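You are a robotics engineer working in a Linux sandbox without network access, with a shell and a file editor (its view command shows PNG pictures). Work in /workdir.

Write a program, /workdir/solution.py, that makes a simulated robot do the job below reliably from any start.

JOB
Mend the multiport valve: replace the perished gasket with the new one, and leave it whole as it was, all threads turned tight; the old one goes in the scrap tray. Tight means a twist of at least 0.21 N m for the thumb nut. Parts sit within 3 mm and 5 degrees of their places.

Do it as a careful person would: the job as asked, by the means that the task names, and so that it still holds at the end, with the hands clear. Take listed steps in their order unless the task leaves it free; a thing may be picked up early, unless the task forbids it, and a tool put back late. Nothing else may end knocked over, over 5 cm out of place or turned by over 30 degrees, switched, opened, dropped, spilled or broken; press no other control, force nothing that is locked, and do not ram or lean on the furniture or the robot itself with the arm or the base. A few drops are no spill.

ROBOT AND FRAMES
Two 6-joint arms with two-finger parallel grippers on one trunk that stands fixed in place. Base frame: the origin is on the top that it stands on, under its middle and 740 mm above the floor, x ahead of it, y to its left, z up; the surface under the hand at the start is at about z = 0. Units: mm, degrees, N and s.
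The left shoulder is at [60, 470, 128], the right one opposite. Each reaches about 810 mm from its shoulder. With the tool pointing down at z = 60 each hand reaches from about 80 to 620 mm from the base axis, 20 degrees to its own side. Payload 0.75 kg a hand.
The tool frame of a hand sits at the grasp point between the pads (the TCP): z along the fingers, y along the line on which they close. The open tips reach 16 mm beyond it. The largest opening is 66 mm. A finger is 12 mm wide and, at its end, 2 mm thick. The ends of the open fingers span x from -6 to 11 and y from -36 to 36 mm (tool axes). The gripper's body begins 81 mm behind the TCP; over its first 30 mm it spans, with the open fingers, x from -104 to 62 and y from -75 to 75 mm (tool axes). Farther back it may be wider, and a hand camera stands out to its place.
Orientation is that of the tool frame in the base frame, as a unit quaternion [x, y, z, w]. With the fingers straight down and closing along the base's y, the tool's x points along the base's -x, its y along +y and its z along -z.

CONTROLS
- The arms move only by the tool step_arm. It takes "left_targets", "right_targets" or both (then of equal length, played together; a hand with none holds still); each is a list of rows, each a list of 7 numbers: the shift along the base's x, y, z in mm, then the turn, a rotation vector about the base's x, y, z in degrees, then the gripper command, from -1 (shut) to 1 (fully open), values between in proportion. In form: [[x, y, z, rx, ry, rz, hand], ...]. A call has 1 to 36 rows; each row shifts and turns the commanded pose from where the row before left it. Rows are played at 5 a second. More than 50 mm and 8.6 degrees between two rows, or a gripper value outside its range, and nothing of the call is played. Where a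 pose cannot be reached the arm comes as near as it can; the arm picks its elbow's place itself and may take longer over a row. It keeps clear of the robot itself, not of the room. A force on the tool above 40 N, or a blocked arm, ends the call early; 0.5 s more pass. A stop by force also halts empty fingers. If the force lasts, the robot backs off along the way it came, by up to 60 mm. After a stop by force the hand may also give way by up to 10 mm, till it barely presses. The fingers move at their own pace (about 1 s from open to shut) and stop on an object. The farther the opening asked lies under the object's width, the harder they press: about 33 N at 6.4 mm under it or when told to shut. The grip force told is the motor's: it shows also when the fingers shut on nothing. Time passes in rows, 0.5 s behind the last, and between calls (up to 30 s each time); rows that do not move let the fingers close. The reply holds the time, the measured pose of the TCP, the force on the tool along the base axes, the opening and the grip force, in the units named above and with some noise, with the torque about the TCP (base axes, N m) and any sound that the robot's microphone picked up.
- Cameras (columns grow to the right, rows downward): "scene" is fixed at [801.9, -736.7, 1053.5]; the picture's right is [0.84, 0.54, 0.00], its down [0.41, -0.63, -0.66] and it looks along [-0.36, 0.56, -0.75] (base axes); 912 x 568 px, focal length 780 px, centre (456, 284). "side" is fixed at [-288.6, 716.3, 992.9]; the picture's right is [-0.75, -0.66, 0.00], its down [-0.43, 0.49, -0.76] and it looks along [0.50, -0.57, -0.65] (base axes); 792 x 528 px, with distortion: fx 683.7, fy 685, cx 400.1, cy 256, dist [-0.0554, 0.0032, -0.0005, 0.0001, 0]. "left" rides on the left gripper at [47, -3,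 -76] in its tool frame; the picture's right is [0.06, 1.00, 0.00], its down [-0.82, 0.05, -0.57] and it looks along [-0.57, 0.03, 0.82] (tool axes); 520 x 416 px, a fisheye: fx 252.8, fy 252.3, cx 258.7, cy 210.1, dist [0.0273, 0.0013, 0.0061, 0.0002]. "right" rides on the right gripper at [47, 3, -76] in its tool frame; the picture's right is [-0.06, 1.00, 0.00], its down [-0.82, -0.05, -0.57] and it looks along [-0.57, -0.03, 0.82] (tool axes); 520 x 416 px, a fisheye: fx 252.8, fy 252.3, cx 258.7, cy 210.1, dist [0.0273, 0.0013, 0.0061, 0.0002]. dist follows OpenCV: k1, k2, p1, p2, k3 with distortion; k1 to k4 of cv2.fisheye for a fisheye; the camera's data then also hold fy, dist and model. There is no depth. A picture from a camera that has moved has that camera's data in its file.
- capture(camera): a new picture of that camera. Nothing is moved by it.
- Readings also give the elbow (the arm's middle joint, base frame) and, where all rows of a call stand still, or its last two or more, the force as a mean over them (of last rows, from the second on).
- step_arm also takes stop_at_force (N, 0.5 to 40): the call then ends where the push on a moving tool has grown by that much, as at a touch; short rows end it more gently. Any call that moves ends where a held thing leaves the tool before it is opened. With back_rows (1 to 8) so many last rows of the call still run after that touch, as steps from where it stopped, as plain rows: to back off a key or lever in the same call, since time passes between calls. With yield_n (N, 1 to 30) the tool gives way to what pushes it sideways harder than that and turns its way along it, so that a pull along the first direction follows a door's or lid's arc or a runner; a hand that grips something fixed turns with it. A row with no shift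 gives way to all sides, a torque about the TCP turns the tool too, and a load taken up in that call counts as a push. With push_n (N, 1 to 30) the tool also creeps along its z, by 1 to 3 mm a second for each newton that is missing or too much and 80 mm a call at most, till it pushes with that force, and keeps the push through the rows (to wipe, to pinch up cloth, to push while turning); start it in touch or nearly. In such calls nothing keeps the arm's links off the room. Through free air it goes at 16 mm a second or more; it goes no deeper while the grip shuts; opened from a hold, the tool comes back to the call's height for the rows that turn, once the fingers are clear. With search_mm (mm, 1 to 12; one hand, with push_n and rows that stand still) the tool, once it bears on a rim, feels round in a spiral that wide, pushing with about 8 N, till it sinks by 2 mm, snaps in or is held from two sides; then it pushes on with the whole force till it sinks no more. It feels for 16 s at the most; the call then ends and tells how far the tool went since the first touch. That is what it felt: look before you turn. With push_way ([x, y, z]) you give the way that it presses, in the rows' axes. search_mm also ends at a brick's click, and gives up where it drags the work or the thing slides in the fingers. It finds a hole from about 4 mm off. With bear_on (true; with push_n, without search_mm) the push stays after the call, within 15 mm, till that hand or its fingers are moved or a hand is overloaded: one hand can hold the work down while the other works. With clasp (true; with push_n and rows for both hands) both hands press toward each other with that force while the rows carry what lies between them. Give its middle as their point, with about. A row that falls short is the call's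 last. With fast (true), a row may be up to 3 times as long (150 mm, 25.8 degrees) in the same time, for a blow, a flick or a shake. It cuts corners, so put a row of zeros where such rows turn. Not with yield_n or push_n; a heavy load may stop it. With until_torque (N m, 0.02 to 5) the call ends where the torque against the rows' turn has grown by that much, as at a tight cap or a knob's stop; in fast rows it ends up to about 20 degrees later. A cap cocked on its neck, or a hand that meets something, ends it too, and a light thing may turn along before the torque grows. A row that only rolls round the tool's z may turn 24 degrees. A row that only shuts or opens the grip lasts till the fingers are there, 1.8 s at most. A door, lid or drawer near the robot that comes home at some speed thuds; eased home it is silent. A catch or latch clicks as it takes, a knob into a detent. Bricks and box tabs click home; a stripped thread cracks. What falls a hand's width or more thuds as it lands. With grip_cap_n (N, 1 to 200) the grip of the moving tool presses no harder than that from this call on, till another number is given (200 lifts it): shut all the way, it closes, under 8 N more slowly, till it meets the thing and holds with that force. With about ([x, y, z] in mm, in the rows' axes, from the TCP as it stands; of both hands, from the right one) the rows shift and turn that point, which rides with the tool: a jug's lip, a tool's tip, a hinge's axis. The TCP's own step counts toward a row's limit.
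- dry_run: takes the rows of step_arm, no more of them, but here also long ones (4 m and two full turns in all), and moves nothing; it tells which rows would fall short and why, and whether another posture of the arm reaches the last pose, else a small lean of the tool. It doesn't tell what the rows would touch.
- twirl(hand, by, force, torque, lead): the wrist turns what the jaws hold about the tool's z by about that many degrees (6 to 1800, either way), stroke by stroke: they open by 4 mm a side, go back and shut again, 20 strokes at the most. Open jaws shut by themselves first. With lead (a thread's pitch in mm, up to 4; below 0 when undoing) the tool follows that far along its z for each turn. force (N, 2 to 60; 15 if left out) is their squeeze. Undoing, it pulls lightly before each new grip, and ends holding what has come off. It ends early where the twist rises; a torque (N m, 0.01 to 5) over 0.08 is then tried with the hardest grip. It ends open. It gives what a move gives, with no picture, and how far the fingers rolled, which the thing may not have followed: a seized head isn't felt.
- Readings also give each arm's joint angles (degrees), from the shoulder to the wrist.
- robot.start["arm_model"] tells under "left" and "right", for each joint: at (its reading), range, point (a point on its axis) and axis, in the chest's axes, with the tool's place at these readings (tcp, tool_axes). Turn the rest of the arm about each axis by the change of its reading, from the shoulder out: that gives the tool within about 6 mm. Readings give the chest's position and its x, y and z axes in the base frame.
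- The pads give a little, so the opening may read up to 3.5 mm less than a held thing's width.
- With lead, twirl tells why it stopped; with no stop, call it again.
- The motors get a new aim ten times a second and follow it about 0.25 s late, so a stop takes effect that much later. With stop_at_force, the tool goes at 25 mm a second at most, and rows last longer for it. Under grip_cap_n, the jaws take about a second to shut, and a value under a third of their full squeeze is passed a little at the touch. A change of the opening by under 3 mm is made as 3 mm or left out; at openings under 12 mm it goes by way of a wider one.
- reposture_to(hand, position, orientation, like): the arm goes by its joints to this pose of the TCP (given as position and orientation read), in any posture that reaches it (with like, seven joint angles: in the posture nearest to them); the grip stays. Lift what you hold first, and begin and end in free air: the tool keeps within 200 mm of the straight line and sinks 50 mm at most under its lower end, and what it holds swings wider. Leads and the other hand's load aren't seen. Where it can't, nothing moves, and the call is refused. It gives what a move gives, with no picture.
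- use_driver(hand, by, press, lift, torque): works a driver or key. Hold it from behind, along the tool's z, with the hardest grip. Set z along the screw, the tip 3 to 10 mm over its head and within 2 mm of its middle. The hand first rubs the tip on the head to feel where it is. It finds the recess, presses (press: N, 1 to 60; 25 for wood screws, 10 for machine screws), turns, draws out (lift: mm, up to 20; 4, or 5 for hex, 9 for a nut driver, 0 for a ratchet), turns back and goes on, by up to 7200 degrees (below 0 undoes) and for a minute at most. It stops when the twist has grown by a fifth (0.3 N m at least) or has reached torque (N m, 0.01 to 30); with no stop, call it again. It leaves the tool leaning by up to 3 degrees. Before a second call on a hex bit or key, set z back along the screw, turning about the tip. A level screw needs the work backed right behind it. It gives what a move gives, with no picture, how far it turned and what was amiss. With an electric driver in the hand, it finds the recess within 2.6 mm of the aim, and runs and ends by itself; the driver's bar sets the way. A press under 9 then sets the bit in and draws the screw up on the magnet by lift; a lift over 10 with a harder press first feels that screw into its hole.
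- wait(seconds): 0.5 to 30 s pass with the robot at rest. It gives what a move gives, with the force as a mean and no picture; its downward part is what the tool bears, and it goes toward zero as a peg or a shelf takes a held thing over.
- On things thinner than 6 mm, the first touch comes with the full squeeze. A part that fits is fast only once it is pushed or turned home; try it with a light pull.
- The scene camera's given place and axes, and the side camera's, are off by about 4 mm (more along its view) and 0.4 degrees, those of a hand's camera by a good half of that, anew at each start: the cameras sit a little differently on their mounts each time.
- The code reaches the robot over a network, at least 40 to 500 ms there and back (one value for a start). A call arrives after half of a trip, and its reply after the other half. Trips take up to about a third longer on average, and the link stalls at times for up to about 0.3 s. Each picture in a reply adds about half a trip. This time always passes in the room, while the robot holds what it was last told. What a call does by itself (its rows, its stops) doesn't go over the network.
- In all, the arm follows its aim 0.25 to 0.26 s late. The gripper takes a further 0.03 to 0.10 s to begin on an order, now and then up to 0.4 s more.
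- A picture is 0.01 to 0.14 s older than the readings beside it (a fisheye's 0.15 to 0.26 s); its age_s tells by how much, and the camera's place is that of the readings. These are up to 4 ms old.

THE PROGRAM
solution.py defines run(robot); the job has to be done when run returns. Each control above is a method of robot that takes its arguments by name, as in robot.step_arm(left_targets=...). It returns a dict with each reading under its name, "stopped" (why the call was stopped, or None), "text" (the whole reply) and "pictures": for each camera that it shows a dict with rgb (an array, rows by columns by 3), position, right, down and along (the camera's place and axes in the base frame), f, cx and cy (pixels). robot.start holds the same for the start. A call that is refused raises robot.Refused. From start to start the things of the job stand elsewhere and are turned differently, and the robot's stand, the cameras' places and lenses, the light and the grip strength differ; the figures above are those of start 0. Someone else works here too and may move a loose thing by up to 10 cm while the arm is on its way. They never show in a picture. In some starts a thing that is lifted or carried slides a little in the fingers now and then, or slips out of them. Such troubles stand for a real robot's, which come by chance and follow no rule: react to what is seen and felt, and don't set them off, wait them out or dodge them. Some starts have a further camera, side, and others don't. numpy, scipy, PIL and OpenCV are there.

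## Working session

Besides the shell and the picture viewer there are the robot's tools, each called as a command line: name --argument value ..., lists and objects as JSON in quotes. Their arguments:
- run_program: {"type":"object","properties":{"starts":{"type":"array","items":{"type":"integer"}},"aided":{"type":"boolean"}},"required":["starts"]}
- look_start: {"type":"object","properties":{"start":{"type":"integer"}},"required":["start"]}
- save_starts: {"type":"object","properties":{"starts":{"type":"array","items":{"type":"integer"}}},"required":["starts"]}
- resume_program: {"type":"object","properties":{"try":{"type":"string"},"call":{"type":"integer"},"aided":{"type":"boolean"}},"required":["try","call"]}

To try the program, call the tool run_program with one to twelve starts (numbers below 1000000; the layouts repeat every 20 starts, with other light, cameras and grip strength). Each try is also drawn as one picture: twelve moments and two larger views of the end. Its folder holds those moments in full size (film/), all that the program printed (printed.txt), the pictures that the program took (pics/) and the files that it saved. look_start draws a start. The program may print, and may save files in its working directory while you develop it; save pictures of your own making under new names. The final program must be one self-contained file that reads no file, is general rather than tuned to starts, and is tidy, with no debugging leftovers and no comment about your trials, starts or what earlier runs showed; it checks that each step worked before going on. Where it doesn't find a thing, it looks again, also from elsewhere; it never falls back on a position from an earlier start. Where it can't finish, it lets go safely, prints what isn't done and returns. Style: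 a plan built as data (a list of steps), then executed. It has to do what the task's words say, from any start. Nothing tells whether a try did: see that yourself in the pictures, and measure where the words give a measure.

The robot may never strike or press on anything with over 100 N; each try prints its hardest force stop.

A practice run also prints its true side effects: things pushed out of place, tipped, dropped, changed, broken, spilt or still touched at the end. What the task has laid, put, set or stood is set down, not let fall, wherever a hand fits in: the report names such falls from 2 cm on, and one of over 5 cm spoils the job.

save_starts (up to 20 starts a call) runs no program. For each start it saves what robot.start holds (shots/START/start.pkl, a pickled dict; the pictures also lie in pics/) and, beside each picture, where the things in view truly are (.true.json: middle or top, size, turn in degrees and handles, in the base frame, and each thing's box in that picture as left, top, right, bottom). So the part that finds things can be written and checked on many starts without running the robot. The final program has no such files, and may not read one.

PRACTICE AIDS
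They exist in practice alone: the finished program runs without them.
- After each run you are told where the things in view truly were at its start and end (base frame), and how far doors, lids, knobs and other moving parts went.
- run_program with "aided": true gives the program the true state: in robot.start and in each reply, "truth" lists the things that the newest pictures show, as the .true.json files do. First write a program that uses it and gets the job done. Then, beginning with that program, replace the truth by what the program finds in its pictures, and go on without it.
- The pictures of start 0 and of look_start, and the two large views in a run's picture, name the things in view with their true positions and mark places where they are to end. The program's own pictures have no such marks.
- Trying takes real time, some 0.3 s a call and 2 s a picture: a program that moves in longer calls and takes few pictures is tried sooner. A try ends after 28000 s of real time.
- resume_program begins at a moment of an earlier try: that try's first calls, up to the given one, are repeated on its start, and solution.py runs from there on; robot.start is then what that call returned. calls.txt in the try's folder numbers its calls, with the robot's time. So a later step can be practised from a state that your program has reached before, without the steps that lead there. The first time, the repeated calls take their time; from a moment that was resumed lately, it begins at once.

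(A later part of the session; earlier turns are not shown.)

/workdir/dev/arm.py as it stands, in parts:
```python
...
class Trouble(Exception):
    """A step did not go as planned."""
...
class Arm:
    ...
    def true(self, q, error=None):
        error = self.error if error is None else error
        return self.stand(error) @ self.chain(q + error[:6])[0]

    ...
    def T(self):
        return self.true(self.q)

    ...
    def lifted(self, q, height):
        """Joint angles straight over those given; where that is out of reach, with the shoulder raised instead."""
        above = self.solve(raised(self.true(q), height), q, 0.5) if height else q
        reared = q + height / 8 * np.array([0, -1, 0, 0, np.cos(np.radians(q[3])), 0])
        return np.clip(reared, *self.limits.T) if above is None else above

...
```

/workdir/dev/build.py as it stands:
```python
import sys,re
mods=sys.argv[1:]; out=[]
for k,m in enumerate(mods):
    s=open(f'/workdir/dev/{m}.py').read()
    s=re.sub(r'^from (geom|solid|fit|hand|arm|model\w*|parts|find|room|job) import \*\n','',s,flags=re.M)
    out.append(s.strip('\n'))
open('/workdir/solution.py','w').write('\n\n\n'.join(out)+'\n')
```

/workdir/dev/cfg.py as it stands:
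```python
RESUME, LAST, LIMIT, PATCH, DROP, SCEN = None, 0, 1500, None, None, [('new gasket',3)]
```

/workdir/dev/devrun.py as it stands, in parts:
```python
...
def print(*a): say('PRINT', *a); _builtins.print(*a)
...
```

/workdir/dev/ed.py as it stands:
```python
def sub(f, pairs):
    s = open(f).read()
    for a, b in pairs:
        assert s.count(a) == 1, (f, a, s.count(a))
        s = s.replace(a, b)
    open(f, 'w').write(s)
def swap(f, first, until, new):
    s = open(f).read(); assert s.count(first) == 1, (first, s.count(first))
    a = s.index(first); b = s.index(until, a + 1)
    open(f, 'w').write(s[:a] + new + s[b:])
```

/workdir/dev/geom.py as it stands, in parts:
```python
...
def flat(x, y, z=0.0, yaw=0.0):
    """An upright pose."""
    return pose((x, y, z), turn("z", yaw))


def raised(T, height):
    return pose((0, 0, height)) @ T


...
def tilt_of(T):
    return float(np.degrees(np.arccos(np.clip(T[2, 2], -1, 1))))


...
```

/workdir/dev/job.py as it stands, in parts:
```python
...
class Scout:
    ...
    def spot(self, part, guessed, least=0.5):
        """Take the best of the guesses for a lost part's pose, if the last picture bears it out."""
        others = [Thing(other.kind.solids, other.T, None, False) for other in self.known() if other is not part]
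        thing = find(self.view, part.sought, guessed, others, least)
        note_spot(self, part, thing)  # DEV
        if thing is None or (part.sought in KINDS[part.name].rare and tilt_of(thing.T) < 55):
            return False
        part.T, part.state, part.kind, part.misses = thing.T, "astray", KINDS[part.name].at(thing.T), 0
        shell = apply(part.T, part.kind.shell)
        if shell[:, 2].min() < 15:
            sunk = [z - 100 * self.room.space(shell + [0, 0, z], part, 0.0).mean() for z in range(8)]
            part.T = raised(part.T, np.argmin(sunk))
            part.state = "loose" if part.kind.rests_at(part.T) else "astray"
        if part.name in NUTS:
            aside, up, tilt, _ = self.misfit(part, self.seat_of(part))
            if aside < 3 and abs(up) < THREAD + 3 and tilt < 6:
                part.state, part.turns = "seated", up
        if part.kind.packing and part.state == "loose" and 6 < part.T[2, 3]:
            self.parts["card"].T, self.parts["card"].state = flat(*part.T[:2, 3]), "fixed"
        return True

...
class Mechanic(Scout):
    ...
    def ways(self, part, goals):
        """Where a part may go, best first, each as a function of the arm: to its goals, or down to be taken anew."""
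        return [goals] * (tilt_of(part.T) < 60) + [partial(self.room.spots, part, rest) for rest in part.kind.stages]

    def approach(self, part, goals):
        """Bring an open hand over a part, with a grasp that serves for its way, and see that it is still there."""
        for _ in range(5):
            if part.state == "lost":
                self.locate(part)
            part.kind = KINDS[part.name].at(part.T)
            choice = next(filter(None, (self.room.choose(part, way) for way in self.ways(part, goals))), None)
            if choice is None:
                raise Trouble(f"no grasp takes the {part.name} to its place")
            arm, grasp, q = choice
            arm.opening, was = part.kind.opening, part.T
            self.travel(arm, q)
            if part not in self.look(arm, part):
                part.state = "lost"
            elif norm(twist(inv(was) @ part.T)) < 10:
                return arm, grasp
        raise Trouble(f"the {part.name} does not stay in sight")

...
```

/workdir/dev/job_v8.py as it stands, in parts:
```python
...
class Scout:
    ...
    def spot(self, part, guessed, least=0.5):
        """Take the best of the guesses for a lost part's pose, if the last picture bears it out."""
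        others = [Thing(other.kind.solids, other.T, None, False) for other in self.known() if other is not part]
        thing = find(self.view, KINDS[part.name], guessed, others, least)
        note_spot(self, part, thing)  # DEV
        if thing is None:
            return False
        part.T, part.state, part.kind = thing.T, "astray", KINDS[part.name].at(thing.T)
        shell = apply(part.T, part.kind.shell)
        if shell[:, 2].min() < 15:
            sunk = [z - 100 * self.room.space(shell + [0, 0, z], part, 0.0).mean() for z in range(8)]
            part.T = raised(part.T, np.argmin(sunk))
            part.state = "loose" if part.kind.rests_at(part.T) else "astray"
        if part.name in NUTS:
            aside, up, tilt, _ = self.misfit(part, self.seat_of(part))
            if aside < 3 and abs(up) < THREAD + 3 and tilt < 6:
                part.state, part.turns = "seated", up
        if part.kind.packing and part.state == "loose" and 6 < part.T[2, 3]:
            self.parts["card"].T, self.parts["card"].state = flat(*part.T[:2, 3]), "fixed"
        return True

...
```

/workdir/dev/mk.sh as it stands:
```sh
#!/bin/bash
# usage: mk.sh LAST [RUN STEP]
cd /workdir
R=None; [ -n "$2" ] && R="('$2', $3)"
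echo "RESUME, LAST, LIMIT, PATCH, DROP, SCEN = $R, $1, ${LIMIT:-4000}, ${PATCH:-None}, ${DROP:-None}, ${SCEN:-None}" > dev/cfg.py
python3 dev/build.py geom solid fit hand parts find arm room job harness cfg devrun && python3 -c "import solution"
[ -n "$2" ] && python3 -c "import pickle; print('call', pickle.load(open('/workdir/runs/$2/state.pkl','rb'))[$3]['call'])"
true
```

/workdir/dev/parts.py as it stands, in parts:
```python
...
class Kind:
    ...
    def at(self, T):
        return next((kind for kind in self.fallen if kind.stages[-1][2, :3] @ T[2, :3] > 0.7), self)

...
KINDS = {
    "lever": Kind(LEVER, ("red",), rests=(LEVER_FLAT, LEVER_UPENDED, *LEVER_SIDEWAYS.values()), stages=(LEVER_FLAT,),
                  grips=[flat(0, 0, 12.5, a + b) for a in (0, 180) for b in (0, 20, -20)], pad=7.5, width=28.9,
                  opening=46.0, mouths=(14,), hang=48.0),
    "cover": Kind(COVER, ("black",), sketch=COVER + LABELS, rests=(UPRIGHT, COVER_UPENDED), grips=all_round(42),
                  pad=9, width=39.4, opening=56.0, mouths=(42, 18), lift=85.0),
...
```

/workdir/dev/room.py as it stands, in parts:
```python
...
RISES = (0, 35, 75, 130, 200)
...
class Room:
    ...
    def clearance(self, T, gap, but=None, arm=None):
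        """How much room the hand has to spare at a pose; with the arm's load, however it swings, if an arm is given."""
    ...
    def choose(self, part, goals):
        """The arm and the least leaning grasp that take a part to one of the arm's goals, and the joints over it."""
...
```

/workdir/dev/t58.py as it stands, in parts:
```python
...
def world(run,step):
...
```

run_program --starts '[101,102,103,104]' --aided true

```text
start 101: the program ran to its end; ended at 881 s after 372 calls; force stops 0; side effects: none; picture: runs/050_start101/film.png
truly, at the start (base frame, mm): new gasket middle [211.0, 283.0, 16.0], turned -119.0 degrees; valve cover middle [158.0, 50.0, 100.0], turned -90.0 degrees; thumb nut middle [224.0, 50.0, 104.0], turned -90.0 degrees; thumb nut middle [105.0, 126.0, 104.0], turned -90.0 degrees; thumb nut middle [105.0, -26.0, 104.0], turned -90.0 degrees; selector lever middle [114.0, 50.0, 139.0], turned -90.0 degrees; valve scrap top [129.0, -236.0, 4.0], turned -128.0 degrees; packing card middle [211.0, 283.0, 6.0], turned -129.0 degrees; leaflet middle [465.0, 65.0, 133.0], turned -96.0 degrees; scrap tray middle [129.0, -236.0, 16.0], turned -128.0 degrees
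truly, at the end (base frame, mm): new gasket middle [338.0, 413.0, 4.0], turned -126.0 degrees; valve cover middle [158.0, 50.0, 100.0], turned -90.0 degrees; thumb nut middle [224.0, 50.0, 104.0], turned -90.0 degrees; thumb nut middle [105.0, 126.0, 104.0], turned -90.0 degrees; thumb nut middle [105.0, -26.0, 104.0], turned -90.0 degrees; selector lever middle [114.0, 50.0, 139.0], turned -90.0 degrees; valve scrap top [129.0, -236.0, 4.0], turned -128.0 degrees; packing card middle [212.0, 283.0, 6.0], turned -130.0 degrees; leaflet middle [465.0, 65.0, 133.0], turned -96.0 degrees; scrap tray middle [129.0, -236.0, 16.0], turned -128.0 degrees
park new gasket: the new gasket is not to be found
CYCLE true [435, 440, 52] y-92 t90 -> True true [339, 414, 4] y-72 t0 106 calls
CYCLE true [334, 405, 51] y0 t90 -> True  59 calls
park new gasket: the new gasket is not to be found
CYCLE true [495, 432, 51] y90 t90 -> True true [338, 413, 4] y-36 t180 110 calls
reached the end #372 t=880 real 529

start 102: the program ran to its end; ended at 467 s after 223 calls; force stops 1, the hardest at 40 N; side effects: none; picture: runs/050_start102/film.png
truly, at the start (base frame, mm): new gasket middle [142.0, 255.0, 16.0], turned -100.0 degrees; valve cover middle [158.0, 0.0, 100.0], turned -90.0 degrees; thumb nut middle [224.0, 0.0, 104.0], turned -90.0 degrees; thumb nut middle [105.0, 76.0, 104.0], turned -90.0 degrees; thumb nut middle [104.0, -76.0, 104.0], turned -90.0 degrees; selector lever middle [114.0, 0.0, 139.0], turned -90.0 degrees; valve scrap top [131.0, -189.0, 4.0], turned -88.0 degrees; leaflet middle [496.0, -25.0, 133.0], turned -87.0 degrees; scrap tray middle [131.0, -189.0, 16.0], turned -88.0 degrees; packing card middle [142.0, 255.0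, 6.0], turned -110.0 degrees
truly, at the end (base frame, mm): new gasket middle [376.0, 328.0, 51.0], turned -44.0 degrees; valve cover middle [158.0, 0.0, 100.0], turned -90.0 degrees; thumb nut middle [224.0, 0.0, 104.0], turned -90.0 degrees; thumb nut middle [105.0, 76.0, 104.0], turned -90.0 degrees; thumb nut middle [104.0, -76.0, 104.0], turned -90.0 degrees; selector lever middle [114.0, 0.0, 139.0], turned -90.0 degrees; valve scrap top [131.0, -189.0, 4.0], turned -88.0 degrees; packing card middle [143.0, 254.0, 6.0], turned -110.0 degrees; leaflet middle [496.0, -25.0, 133.0], turned -87.0 degrees; scrap tray middle [131.0, -189.0, 16.0], turned -88.0 degrees
_tumble new gasket: stopped in row 3 (left hand): the force on the tool passed its limit at 40 N (the readings are from after the stop); the commanded pose is now the measured one
park new gasket: the new gasket is not to be found
CYCLE true [367, 334, 52] y-135 t90 -> True true [282, 189, 4] y-171 t0 91 calls
park new gasket: no free way for the left arm
park new gasket: no free way for the left arm
park new gasket: no free way for the left arm
park new gasket: no free way for the left arm
park new gasket: no free way for the left arm
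park new gasket: no free way for the left arm
park new gasket: no free way for the left arm
CYCLE true [372, 332, 52] y45 t90 -> False true [376, 328, 51] y46 t90 26 calls
reached the end #223 t=466 real 312

start 103: the program ran to its end; ended at 301 s after 129 calls; force stops 0; side effects: none; picture: runs/050_start103/film.png
truly, at the start (base frame, mm): new gasket middle [348.0, 163.0, 16.0], turned -47.0 degrees; valve cover middle [258.0, 0.0, 100.0], turned -90.0 degrees; thumb nut middle [324.0, 0.0, 104.0], turned -90.0 degrees; thumb nut middle [205.0, 76.0, 104.0], turned -90.0 degrees; thumb nut middle [204.0, -76.0, 104.0], turned -90.0 degrees; selector lever middle [214.0, 0.0, 139.0], turned -90.0 degrees; valve scrap top [236.0, -319.0, 4.0], turned -56.0 degrees; packing card middle [348.0, 163.0, 6.0], turned -57.0 degrees; scrap tray middle [236.0, -319.0, 16.0], turned -56.0 degrees; leaflet middle [596.0, -19.0, 133.0], turned -83.0 degrees
truly, at the end (base frame, mm): new gasket middle [157.0, 203.0, 52.0], turned -90.0 degrees; valve rotor middle [240.0, 0.0, 110.0], turned -90.0 degrees; valve cover middle [258.0, 0.0, 100.0], turned -90.0 degrees; thumb nut middle [324.0, 0.0, 104.0], turned -90.0 degrees; thumb nut middle [205.0, 76.0, 104.0], turned -90.0 degrees; thumb nut middle [204.0, -76.0, 104.0], turned -90.0 degrees; selector lever middle [214.0, 0.0, 139.0], turned -90.0 degrees; valve scrap top [236.0, -319.0, 4.0], turned -56.0 degrees; scrap tray middle [236.0, -319.0, 16.0], turned -56.0 degrees; packing card middle [350.0, 162.0, 6.0], turned -57.0 degrees
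CYCLE true [508, 364, 4] y147 t0 -> True true [152, 206, 4] y118 t0 27 calls
park new gasket: no grasp takes the new gasket to its place
park new gasket: no grasp takes the new gasket to its place
park new gasket: no grasp takes the new gasket to its place
park new gasket: no grasp takes the new gasket to its place
park new gasket: no grasp takes the new gasket to its place
park new gasket: no grasp takes the new gasket to its place
park new gasket: no grasp takes the new gasket to its place
CYCLE true [157, 203, 52] y0 t90 -> False true [157, 203, 52] y0 t90 32 calls
reached the end #129 t=301 real 211

start 104: the program ran to its end; ended at 911 s after 357 calls; force stops 0; side effects: none; picture: runs/050_start104/film.png
truly, at the start (base frame, mm): new gasket middle [188.0, 271.0, 16.0], turned -81.0 degrees; valve cover middle [208.0, 0.0, 100.0], turned -90.0 degrees; thumb nut middle [274.0, 0.0, 104.0], turned -90.0 degrees; thumb nut middle [155.0, 76.0, 104.0], turned -90.0 degrees; thumb nut middle [155.0, -76.0, 104.0], turned -90.0 degrees; selector lever middle [164.0, 0.0, 139.0], turned -90.0 degrees; valve scrap top [169.0, -233.0, 4.0], turned -129.0 degrees; leaflet middle [516.0, 87.0, 133.0], turned -108.0 degrees; packing card middle [188.0, 271.0, 6.0], turned -91.0 degrees; scrap tray middle [169.0, -233.0, 16.0], turned -129.0 degrees
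truly, at the end (base frame, mm): new gasket middle [334.0, 189.0, 4.0], turned -45.0 degrees; valve cover middle [208.0, 0.0, 100.0], turned -90.0 degrees; thumb nut middle [274.0, 0.0, 104.0], turned -90.0 degrees; thumb nut middle [155.0, 76.0, 104.0], turned -90.0 degrees; thumb nut middle [155.0, -76.0, 104.0], turned -90.0 degrees; selector lever middle [164.0, 0.0, 139.0], turned -90.0 degrees; valve scrap top [169.0, -233.0, 4.0], turned -129.0 degrees; packing card middle [188.0, 271.0, 6.0], turned -91.0 degrees; leaflet middle [516.0, 87.0, 133.0], turned -108.0 degrees; scrap tray middle [169.0, -233.0, 16.0], turned -129.0 degrees
park new gasket: the new gasket is not to be found
CYCLE true [416, 432, 52] y-135 t90 -> True  126 calls
CYCLE true [253, 425, 4] y141 t180 -> True true [334, 188, 4] y108 t180 27 calls
park new gasket: the new gasket is not to be found
CYCLE true [351, 363, 52] y45 t90 -> True true [334, 189, 4] y45 t0 114 calls
reached the end #357 t=911 real 562
```

```bash
cd /workdir/runs; sed -n '/tumble 1/,$p' 050_start102/say.txt | cut -c1-230 | head -40; echo; sed -n '/tumble 1/,$p' 050_start103/say.txt | cut -c1-230 | head -30
```

```text
---- tumble 1 #177 t=354
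  #178 t=357.8 step_arm ['stops so far: 1, the hardest at 40 N'] 
#179 t=358 look left arm [0. 0. 0. 0. 0. 0.] new gasket:148/0.79
       new gasket moved [ 0.4  1.3 -0.1 -0.5 -0.1  0.1] at [287.1 190.7  -1.2] y45 t0.3 true [282, 189, 4] y-171 t0 err [ 5.1  1.7 -1.2]
  #180 t=360.4 step_arm ['stops so far: 1, the hardest at 40 N'] 
  #181 t=361.7 step_arm ['stops so far: 1, the hardest at 40 N'] 
  #182 t=363.1 step_arm ['stops so far: 1, the hardest at 40 N'] 
  #183 t=364.5 step_arm ['stops so far: 1, the hardest at 40 N'] 
  #184 t=365.7 step_arm ['stops so far: 1, the hardest at 40 N'] 
  #185 t=366.9 step_arm ['stops so far: 1, the hardest at 40 N'] 
#185 t=367 took new gasket left T [280.2 203.5  14.9] head -63 lean 38 q [54. 34. 90. -6. 94. -5.] gap 4.20
  #186 t=368.1 step_arm ['stops so far: 1, the hardest at 40 N'] 
pull 6 [ 0.1 -0.1  5.8] -5.00
  #187 t=370.5 step_arm ['stops so far: 1, the hardest at 40 N'] 
  #188 t=373.5 step_arm ['stops so far: 1, the hardest at 40 N'] 
wide new gasket 0.59 189/0.59
#189 t=374 look left arm [0. 0. 0. 0. 0. 0.] new gasket:187/0.59
       new gasket moved [ 0.1  0.4 -0.8  3.4 -1.  -0.1] at [287.7 190.   97.4] y45 t3.4 true [283, 188, 101] y-171 t4 err [4.7 1.8 0.4]
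  #190 t=378.9 step_arm ['stops so far: 1, the hardest at 40 N'] 
wide new gasket 0.61 190/0.62
#191 t=379 look left arm [0. 0. 0. 0. 0. 0.] new gasket:191/0.61
       new gasket moved [ 0.1 -0.2 -0.9 -1.   0.5 -0. ] at [370.8 330.9 150.9] y-45 t91.5 true [369, 332, 151] y45 t90 err [ 4.6  1.7 -0.2]
  #192 t=384.4 step_arm ['stops so far: 1, the hardest at 40 N'] 
  #193 t=385.6 step_arm ['stops so far: 1, the hardest at 40 N'] 
  #194 t=386.8 step_arm ['stops so far: 1, the hardest at 40 N'] 
  #195 t=390.3 step_arm ['stops so far: 1, the hardest at 40 N'] 
  #196 t=393.7 step_arm ['stops so far: 1, the hardest at 40 N'] 
  #198 t=399.7 step_arm ['stops so far: 1, the hardest at 40 N'] 
  #200 t=404.1 step_arm ['stops so far: 1, the hardest at 40 N'] 
#201 t=404 spot new gasket none
  #202 t=410.3 step_arm ['stops so far: 1, the hardest at 40 N'] 
#203 t=410 look left arm [0. 0. 0. 0. 0. 0.] 
#203 t=410 spot new gasket none
  #204 t=419.3 step_arm ['stops so far: 1, the hardest at 40 N'] 
#205 t=419 spot new gasket [379.4 331.2  39.5] y144 t78 63 0.68 0.31830865 true [372, 332, 52] y45 t90 err [  4.5  -3.5 -11.7]
  #206 t=431.2 step_arm ['stops so far: 1, the hardest at 40 N'] 
wide new gasket 0.12 456/0.87
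#207 t=431 look left arm [0. 0. 0. 0. 0. 0.] new gasket:456/0.87
       new gasket moved [ -7.7  -6.5  -4.8  -9.8   2.3 -31.5] at [385.3 334.8  48.2] y136 t87.8 true [376, 329, 50] y38 t91 err [ 6.5  3.  -1.6]
PRINT park new gasket: no free way for the left arm

---- tumble 1 #78 t=174
#80 t=179 look left arm [0. 0. 0. 0. 0. 0.] new gasket:157/0.84 body:34/1.00
       new gasket moved [-0.  -0.  -0.3 -0.5 -0.1 -0.1] at [160.6 209.1  -1.3] y46 t0.8 true [152, 206, 4] y118 t0 err [ 8.6  3.1 -1.3]
#85 t=186 took new gasket left T [147.  206.4  16. ] head 10 lean 38 q [ 49.  13. 128.  39.  66.  34.] gap 4.20
pull 6 [ 0.8 -0.1  6. ] -6.40
wide new gasket 0.53 33/0.06 42/0.05 32/0.03 10/0.08 179/0.51 183/0.53 181/0.53 181/0.53 181/0.53 82/0.50 84/0.51 84/0.51 33/0.15 86/0.32 86/0.32
#89 t=193 look left arm [-0.3 -0.1 -0.2  0.  -0.  -0. ] new gasket:182/0.53 body:77/1.00
       new gasket moved [ 0.2 -0.4  1.8 -0.8 -0.6 -0.3] at [162.5 209.   98.8] y47 t0.6 true [154, 205, 102] y119 t0 err [8.5 4.  0.8]
wide new gasket 0.69 214/0.70
#91 t=202 look left arm [0. 0. 0. 0. 0. 0.] new gasket:211/0.69 body:14/0.96
       new gasket moved [ 0.  -0.  -1.8  0.5  0.4 -0.1] at [158.5 208.2 148.1] y-90 t89.5 true [155, 205, 148] y-1 t90 err [7.5 3.3 0.2]
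#97 t=218 look left arm [-0.4 -0.3  0.3  0.   0.  -0. ] cover:16/0.80 nut 2:39/0.76 body:80/0.88
#99 t=224 look left arm [-0.   0.2 -0.   0.   0.   0. ] lever:54/0.93 cover:105/0.83 nut 1:35/0.98 nut 2:31/0.78 nut 3:23/0.86 body:153/0.66
#101 t=229 look left arm [-0.1  0.   0.2  0.   0.  -0. ] lever:13/0.54 cover:138/0.66 nut 1:26/0.99 nut 2:66/0.86 body:202/0.69
#101 t=229 spot new gasket none
#103 t=238 look left arm [-0.3 -0.   0.2  0.   0.1  0. ] cover:127/0.76 nut 1:102/0.91 nut 2:81/0.91 body:194/0.80
#103 t=238 spot new gasket none
#105 t=248 look left arm [-0.1 -0.1  0.1  0.  -0.1 -0. ] cover:64/0.86 nut 2:2/0.67 body:94/0.69
#105 t=248 spot new gasket [162.6 201.2  37.2] y105 t75 59 0.59 0.35334438 true [157, 203, 52] y0 t90 err [  1.7  -1.6 -13.8]
wide new gasket 0.42 71/0.48
#107 t=255 look left arm [0. 0. 0. 0. 0. 0.] cover:41/0.63 new gasket:64/0.42 nut 2:21/0.94 nut 3:2/0.67 body:59/0.52
       new gasket moved [ 2.6 -0.8  4.4  2.4 -7.2  0.2] at [158.1 203.7  36.9] y115 t68.0 true [157, 203, 52] y0 t90 err [ -2.6   0.7 -13.7]
#109 t=259 look left arm [-0.   0.2 -0.1 -0.   0.  -0. ] lever:54/0.89 cover:97/0.82 nut 1:35/0.98 nut 2:35/0.83 nut 3:21/0.85 body:155/0.65
#111 t=264 look left arm [-0.1 -0.1 -0.1 -0.   0.   0. ] lever:48/0.70 cover:125/0.78 nut 1:43/0.97 nut 2:57/0.84 nut 3:13/0.76 body:176/0.65
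#111 t=264 spot new gasket none
#113 t=272 look left arm [-0.2  0.1 -0.  -0.  -0.   0. ] cover:63/0.71 nut 2:68/0.92 body:74/0.44
#113 t=272 spot new gasket none
#115 t=282 look left arm [-0.3 -0.1  0.1  0.  -0.1 -0. ] lever:22/0.85 cover:112/0.81 nut 2:64/0.85 body:131/0.56
#115 t=282 spot new gasket [162.9 207.   47.6] y102 t70 80 0.76 0.3640148 true [157, 203, 52] y0 t90 err [ 2.1  4.  -3. ]
PRINT park new gasket: no grasp takes the new gasket to its place
```

```bash
cd /workdir/dev; cat > t75.py <<'E'
from t58 import *
m=world('050_start102','end'); p=m.parts['new gasket']; print(p.T[:3,3],p.state,p.T[2,:3]); p.kind=KINDS[p.name].at(p.T); print(p.kind.width)
a=m.arms[0]; print(a.T[:3,3],180-tilt_of(a.T),a.q,a.gap,m.room.clearance(a.T,a.gap))
for w in m.ways(p,None):
    c=m.room.choose(p,w)
    if c: break
arm,grasp,q=c; print(arm.side,q,arm.true(q)[:3,3],m.room.clearance(arm.true(q),arm.gap))
for r in RISES: print(r,m.room.clearance(a.true(a.lifted(a.q,r)),a.gap),m.room.clearance(arm.true(arm.lifted(q,r)),arm.gap))
for z in range(0,40,4): print(z, m.room.clearance(raised(a.T,z),a.gap), end=' ')
E
python3 t75.py
```

```text
[385.3 334.8  48.2] astray [-0.2 -1.   0. ]
4.2
[379.6 323.2 262.7] 39.885137473460816 [ 45.8  -1.1  93.8 -39.2  95.9  83.5] 18.2 50.0
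left [ 49.3  11.1 119.8 -48.9  70.9 119.2] [373.7 325.8  77.5] -2.3238731291908774
0 50.0 -2.3238731291908774
35 50.0 -0.24533726978802406
75 50.0 31.899763664852046
130 50.0 50.0
200 50.0 50.0
0 50.0 4 50.0 8 50.0 12 50.0 16 50.0 20 50.0 24 50.0 28 50.0 32 50.0 36 50.0 
```

```bash
cd /workdir/dev; python3 - <<'E'
from ed import sub
sub('job.py', [
("""        if thing is None or (part.sought in KINDS[part.name].rare and tilt_of(thing.T) < 55):
            return False
""", """        if thing is None:
            return False
        if "gasket" in part.name and abs(tilt_of(thing.T) - 90) < 25:
            thing.T = thing.T @ flat(0, 0, 0, np.degrees(np.arctan2(-thing.T[2, 1], -thing.T[2, 0])))
        elif part.sought is not KINDS[part.name]:
            return False
"""),
("""            if choice is None:
                raise Trouble(f"no grasp""", """            if choice is None:
                if part.state != "seated":
                    part.state, part.misses = "lost", 1
                raise Trouble(f"no grasp"""),
("""        \"\"\"Take the best of the guesses for a lost part's pose, if the last picture bears it out.\"\"\"
""", """        \"\"\"Take the best of the guesses for a lost part's pose, if the last picture bears it out.

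        A gasket on its edge is taken by its rim, so its spokes don't count: its pose is given with -x upward.
        \"\"\"
"""),
])
E
cd ..; SCEN="[('new gasket',3)]" LIMIT=1500 dev/mk.sh 0
```

```text
(no output)
```

run_program --starts '[102,103,105,106]' --aided true

```text
start 102: the program ran to its end; ended at 724 s after 345 calls; force stops 0; side effects: none; picture: runs/051_start102/film.png
truly, at the start (base frame, mm): new gasket middle [142.0, 255.0, 16.0], turned -100.0 degrees; valve cover middle [158.0, 0.0, 100.0], turned -90.0 degrees; thumb nut middle [224.0, 0.0, 104.0], turned -90.0 degrees; thumb nut middle [105.0, 76.0, 104.0], turned -90.0 degrees; thumb nut middle [104.0, -76.0, 104.0], turned -90.0 degrees; selector lever middle [114.0, 0.0, 139.0], turned -90.0 degrees; valve scrap top [131.0, -189.0, 4.0], turned -88.0 degrees; leaflet middle [496.0, -25.0, 133.0], turned -87.0 degrees; scrap tray middle [131.0, -189.0, 16.0], turned -88.0 degrees; packing card middle [142.0, 255.0, 6.0], turned -110.0 degrees
truly, at the end (base frame, mm): new gasket middle [283.0, 188.0, 4.0], turned -18.0 degrees; valve cover middle [158.0, 0.0, 100.0], turned -90.0 degrees; thumb nut middle [224.0, 0.0, 104.0], turned -90.0 degrees; thumb nut middle [105.0, 76.0, 104.0], turned -90.0 degrees; thumb nut middle [104.0, -76.0, 104.0], turned -90.0 degrees; selector lever middle [114.0, 0.0, 139.0], turned -90.0 degrees; valve scrap top [131.0, -189.0, 4.0], turned -88.0 degrees; packing card middle [142.0, 255.0, 6.0], turned -110.0 degrees; leaflet middle [496.0, -25.0, 133.0], turned -87.0 degrees; scrap tray middle [131.0, -189.0, 16.0], turned -88.0 degrees
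CYCLE true [285, 191, 52] y-135 t90 -> True true [283, 188, 4] y-72 t0 56 calls
park new gasket: the new gasket is not to be found
CYCLE true [301, 344, 52] y-45 t90 -> True true [282, 189, 4] y144 t0 95 calls
park new gasket: the new gasket is not to be found
CYCLE true [317, 292, 52] y135 t90 -> True true [283, 188, 4] y72 t0 108 calls
reached the end #345 t=724 real 485

start 103: the program ran to its end; ended at 590 s after 256 calls; force stops 0; side effects: none; picture: runs/051_start103/film.png
truly, at the start (base frame, mm): new gasket middle [348.0, 163.0, 16.0], turned -47.0 degrees; valve cover middle [258.0, 0.0, 100.0], turned -90.0 degrees; thumb nut middle [324.0, 0.0, 104.0], turned -90.0 degrees; thumb nut middle [205.0, 76.0, 104.0], turned -90.0 degrees; thumb nut middle [204.0, -76.0, 104.0], turned -90.0 degrees; selector lever middle [214.0, 0.0, 139.0], turned -90.0 degrees; valve scrap top [236.0, -319.0, 4.0], turned -56.0 degrees; packing card middle [348.0, 163.0, 6.0], turned -57.0 degrees; scrap tray middle [236.0, -319.0, 16.0], turned -56.0 degrees; leaflet middle [596.0, -19.0, 133.0], turned -83.0 degrees
truly, at the end (base frame, mm): new gasket middle [151.0, 204.0, 4.0], turned -45.0 degrees; valve cover middle [258.0, 0.0, 100.0], turned -90.0 degrees; thumb nut middle [324.0, 0.0, 104.0], turned -90.0 degrees; thumb nut middle [205.0, 76.0, 104.0], turned -90.0 degrees; thumb nut middle [204.0, -76.0, 104.0], turned -90.0 degrees; selector lever middle [214.0, 0.0, 139.0], turned -90.0 degrees; valve scrap top [236.0, -319.0, 4.0], turned -56.0 degrees; packing card middle [349.0, 163.0, 6.0], turned -57.0 degrees; scrap tray middle [236.0, -319.0, 16.0], turned -56.0 degrees
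CYCLE true [129, 247, 4] y-78 t0 -> True true [150, 207, 4] y-99 t0 25 calls
CYCLE true [110, 210, 4] y70 t0 -> True true [152, 205, 4] y-19 t0 26 calls
park new gasket: the new gasket is not to be found
CYCLE true [374, 337, 51] y89 t90 -> True true [151, 204, 4] y45 t0 116 calls
reached the end #256 t=589 real 396

start 105: the program ran to its end; ended at 942 s after 413 calls; force stops 0; side effects: none; picture: runs/051_start105/film.png
truly, at the start (base frame, mm): new gasket middle [173.0, 269.0, 16.0], turned -66.0 degrees; valve cover middle [158.0, 50.0, 100.0], turned -90.0 degrees; thumb nut middle [224.0, 50.0, 104.0], turned -90.0 degrees; thumb nut middle [105.0, 126.0, 104.0], turned -90.0 degrees; thumb nut middle [105.0, -26.0, 104.0], turned -90.0 degrees; selector lever middle [114.0, 50.0, 139.0], turned -90.0 degrees; valve scrap top [176.0, -177.0, 4.0], turned -101.0 degrees; packing card middle [173.0, 269.0, 6.0], turned -76.0 degrees; leaflet middle [466.0, 21.0, 133.0], turned -88.0 degrees; scrap tray middle [176.0, -177.0, 16.0], turned -101.0 degrees
truly, at the end (base frame, mm): new gasket middle [328.0, 367.0, 4.0], turned 162.0 degrees; valve cover middle [158.0, 50.0, 100.0], turned -90.0 degrees; thumb nut middle [224.0, 50.0, 104.0], turned -90.0 degrees; thumb nut middle [105.0, 126.0, 104.0], turned -90.0 degrees; thumb nut middle [105.0, -26.0, 104.0], turned -90.0 degrees; selector lever middle [114.0, 50.0, 139.0], turned -90.0 degrees; valve scrap top [176.0, -177.0, 4.0], turned -101.0 degrees; packing card middle [173.0, 269.0, 6.0], turned -76.0 degrees; leaflet middle [466.0, 21.0, 133.0], turned -88.0 degrees; scrap tray middle [176.0, -177.0, 16.0], turned -101.0 degrees
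park new gasket: the new gasket is not to be found
CYCLE true [306, 334, 52] y-45 t90 -> True true [329, 368, 4] y-135 t180 123 calls
park new gasket: the new gasket is not to be found
CYCLE true [318, 422, 52] y-180 t90 -> True true [327, 367, 4] y144 t0 101 calls
park new gasket: the new gasket is not to be found
CYCLE true [369, 379, 52] y-180 t90 -> True true [328, 367, 4] y-108 t180 104 calls
reached the end #413 t=942 real 634

start 106: the program ran to its end; ended at 574 s after 258 calls; force stops 0; side effects: none; picture: runs/051_start106/film.png
truly, at the start (base frame, mm): new gasket middle [330.0, 341.0, 16.0], turned -100.0 degrees; valve cover middle [258.0, 50.0, 100.0], turned -90.0 degrees; thumb nut middle [324.0, 50.0, 104.0], turned -90.0 degrees; thumb nut middle [205.0, 126.0, 104.0], turned -90.0 degrees; thumb nut middle [204.0, -26.0, 104.0], turned -90.0 degrees; selector lever middle [215.0, 50.0, 139.0], turned -90.0 degrees; valve scrap top [200.0, -208.0, 4.0], turned -123.0 degrees; scrap tray middle [200.0, -208.0, 16.0], turned -123.0 degrees; leaflet middle [572.0, -4.0, 133.0], turned -91.0 degrees; packing card middle [330.0, 341.0, 6.0], turned -110.0 degrees
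truly, at the end (base frame, mm): new gasket middle [185.0, 266.0, 4.0], turned 72.0 degrees; valve cover middle [258.0, 50.0, 100.0], turned -90.0 degrees; thumb nut middle [324.0, 50.0, 104.0], turned -90.0 degrees; thumb nut middle [205.0, 126.0, 104.0], turned -90.0 degrees; thumb nut middle [204.0, -26.0, 104.0], turned -90.0 degrees; selector lever middle [215.0, 50.0, 139.0], turned -90.0 degrees; valve scrap top [200.0, -208.0, 4.0], turned -123.0 degrees; packing card middle [330.0, 341.0, 6.0], turned -110.0 degrees; scrap tray middle [200.0, -208.0, 16.0], turned -123.0 degrees; leaflet middle [572.0, -4.0, 133.0], turned -91.0 degrees
park new gasket: the new gasket is not to be found
CYCLE true [294, 506, 52] y45 t90 -> True  99 calls
CYCLE true [482, 439, 52] y-91 t90 -> True true [185, 265, 4] y-72 t0 43 calls
CYCLE true [138, 276, 4] y133 t0 -> True true [185, 266, 4] y162 t0 26 calls
reached the end #258 t=573 real 384
```

```bash
cd /workdir/runs; for f in $(grep -l INJECT */say.txt); do d=$(dirname $f); echo "$d $(grep INJECT $f | awk '{print $4}' | tr '\n' ',') $(grep -c 'Not done' $f) $(grep PRINT $f | grep -B1 'Not done' | head -1 | cut -c7-70)"; done | tail -50; echo; for d in 04[3-8]_*; do grep -q INJECT $d/say.txt 2>/dev/null || (grep -h "slipped\|swung\|not seen" $d/printed.txt | sed "s/^/$d /" | cut -c1-90); done | head -40
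```

```text
038_start0 lever,cover,new,rotor,cover, 1 fit_in cover: no grasp takes the cover to its place
038_start1 nut,cover,old, 1 scrap old gasket: no grasp takes the old gasket to its place
038_start11 cover,old, 1 scrap old gasket: the old gasket does not stay in sight
038_start13 lever,nut,nut,cover, 1 park cover: the cover is not to be found
038_start15 cover,rotor,old, 1 scrap old gasket: the old gasket is not to be found
038_start18 cover, 1 park cover: the cover is not to be found
038_start2 cover, 1 park cover: the cover is not to be found
038_start3 lever, 1 park nut 2: no grasp takes the nut 2 to its place
038_start4 cover, 1 park cover: the cover is not to be found
038_start6 cover,old, 1 scrap old gasket: the old gasket is not to be found
038_start7 cover,old,new,rotor,cover, 1 fit_in cover: no grasp takes the cover to its place
038_start9 cover,old, 1 scrap old gasket: the old gasket is not to be found
041_start76 lever,cover, 1 fit_in cover: no grasp takes the cover to its place
041_start78 cover, 1 park cover: the fingers missed the cover
041_start79 lever,nut,new, 0 
041_start80 lever, 1 park lever: no grasp takes the lever to its place
041_start81 rotor,rotor,nut, 0 
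041_start82 nut,cover,new,nut,nut,lever, 1 fit_in lever: the fingers missed the lever
041_start83 nut,cover,old,cover, 0 
041_start84 cover,old, 1 scrap old gasket: no grasp takes the old gasket to its place
041_start85 lever,new,rotor,cover,lever, 1 fit_in lever: the lever has swung in the fingers
041_start86 lever,old,new,cover,lever, 1 fit_in lever: no grasp takes the lever to its place
041_start87 nut,rotor, 0 

043_start23 _tumble cover: the cover is not seen in the fingers
043_start26 _tumble cover: the cover is not seen in the fingers
043_start26 _tumble cover: the cover is not seen in the fingers
043_start29 _tumble cover: the cover is not seen in the fingers
043_start33 _tumble cover: the cover is not seen in the fingers
043_start37 _tumble cover: the cover is not seen in the fingers
044_start78 park cover: the cover has swung in the fingers
045_start76 fit_in cover: the cover is not seen in the fingers
046_start120 park lever: the lever has swung in the fingers
048_start137 fit_in new gasket: the new gasket has swung in the fingers
```

```bash
cd /workdir; DROP="{'lever':.3,'cover':.2,'rotor':.35,'old gasket':.55,'new gasket':.55,'nut':.08}" LIMIT=2400 dev/mk.sh 99; cat dev/cfg.py
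```

```text
RESUME, LAST, LIMIT, PATCH, DROP, SCEN = None, 99, 2400, None, {'lever':.3,'cover':.2,'rotor':.35,'old gasket':.55,'new gasket':.55,'nut':.08}, None
```

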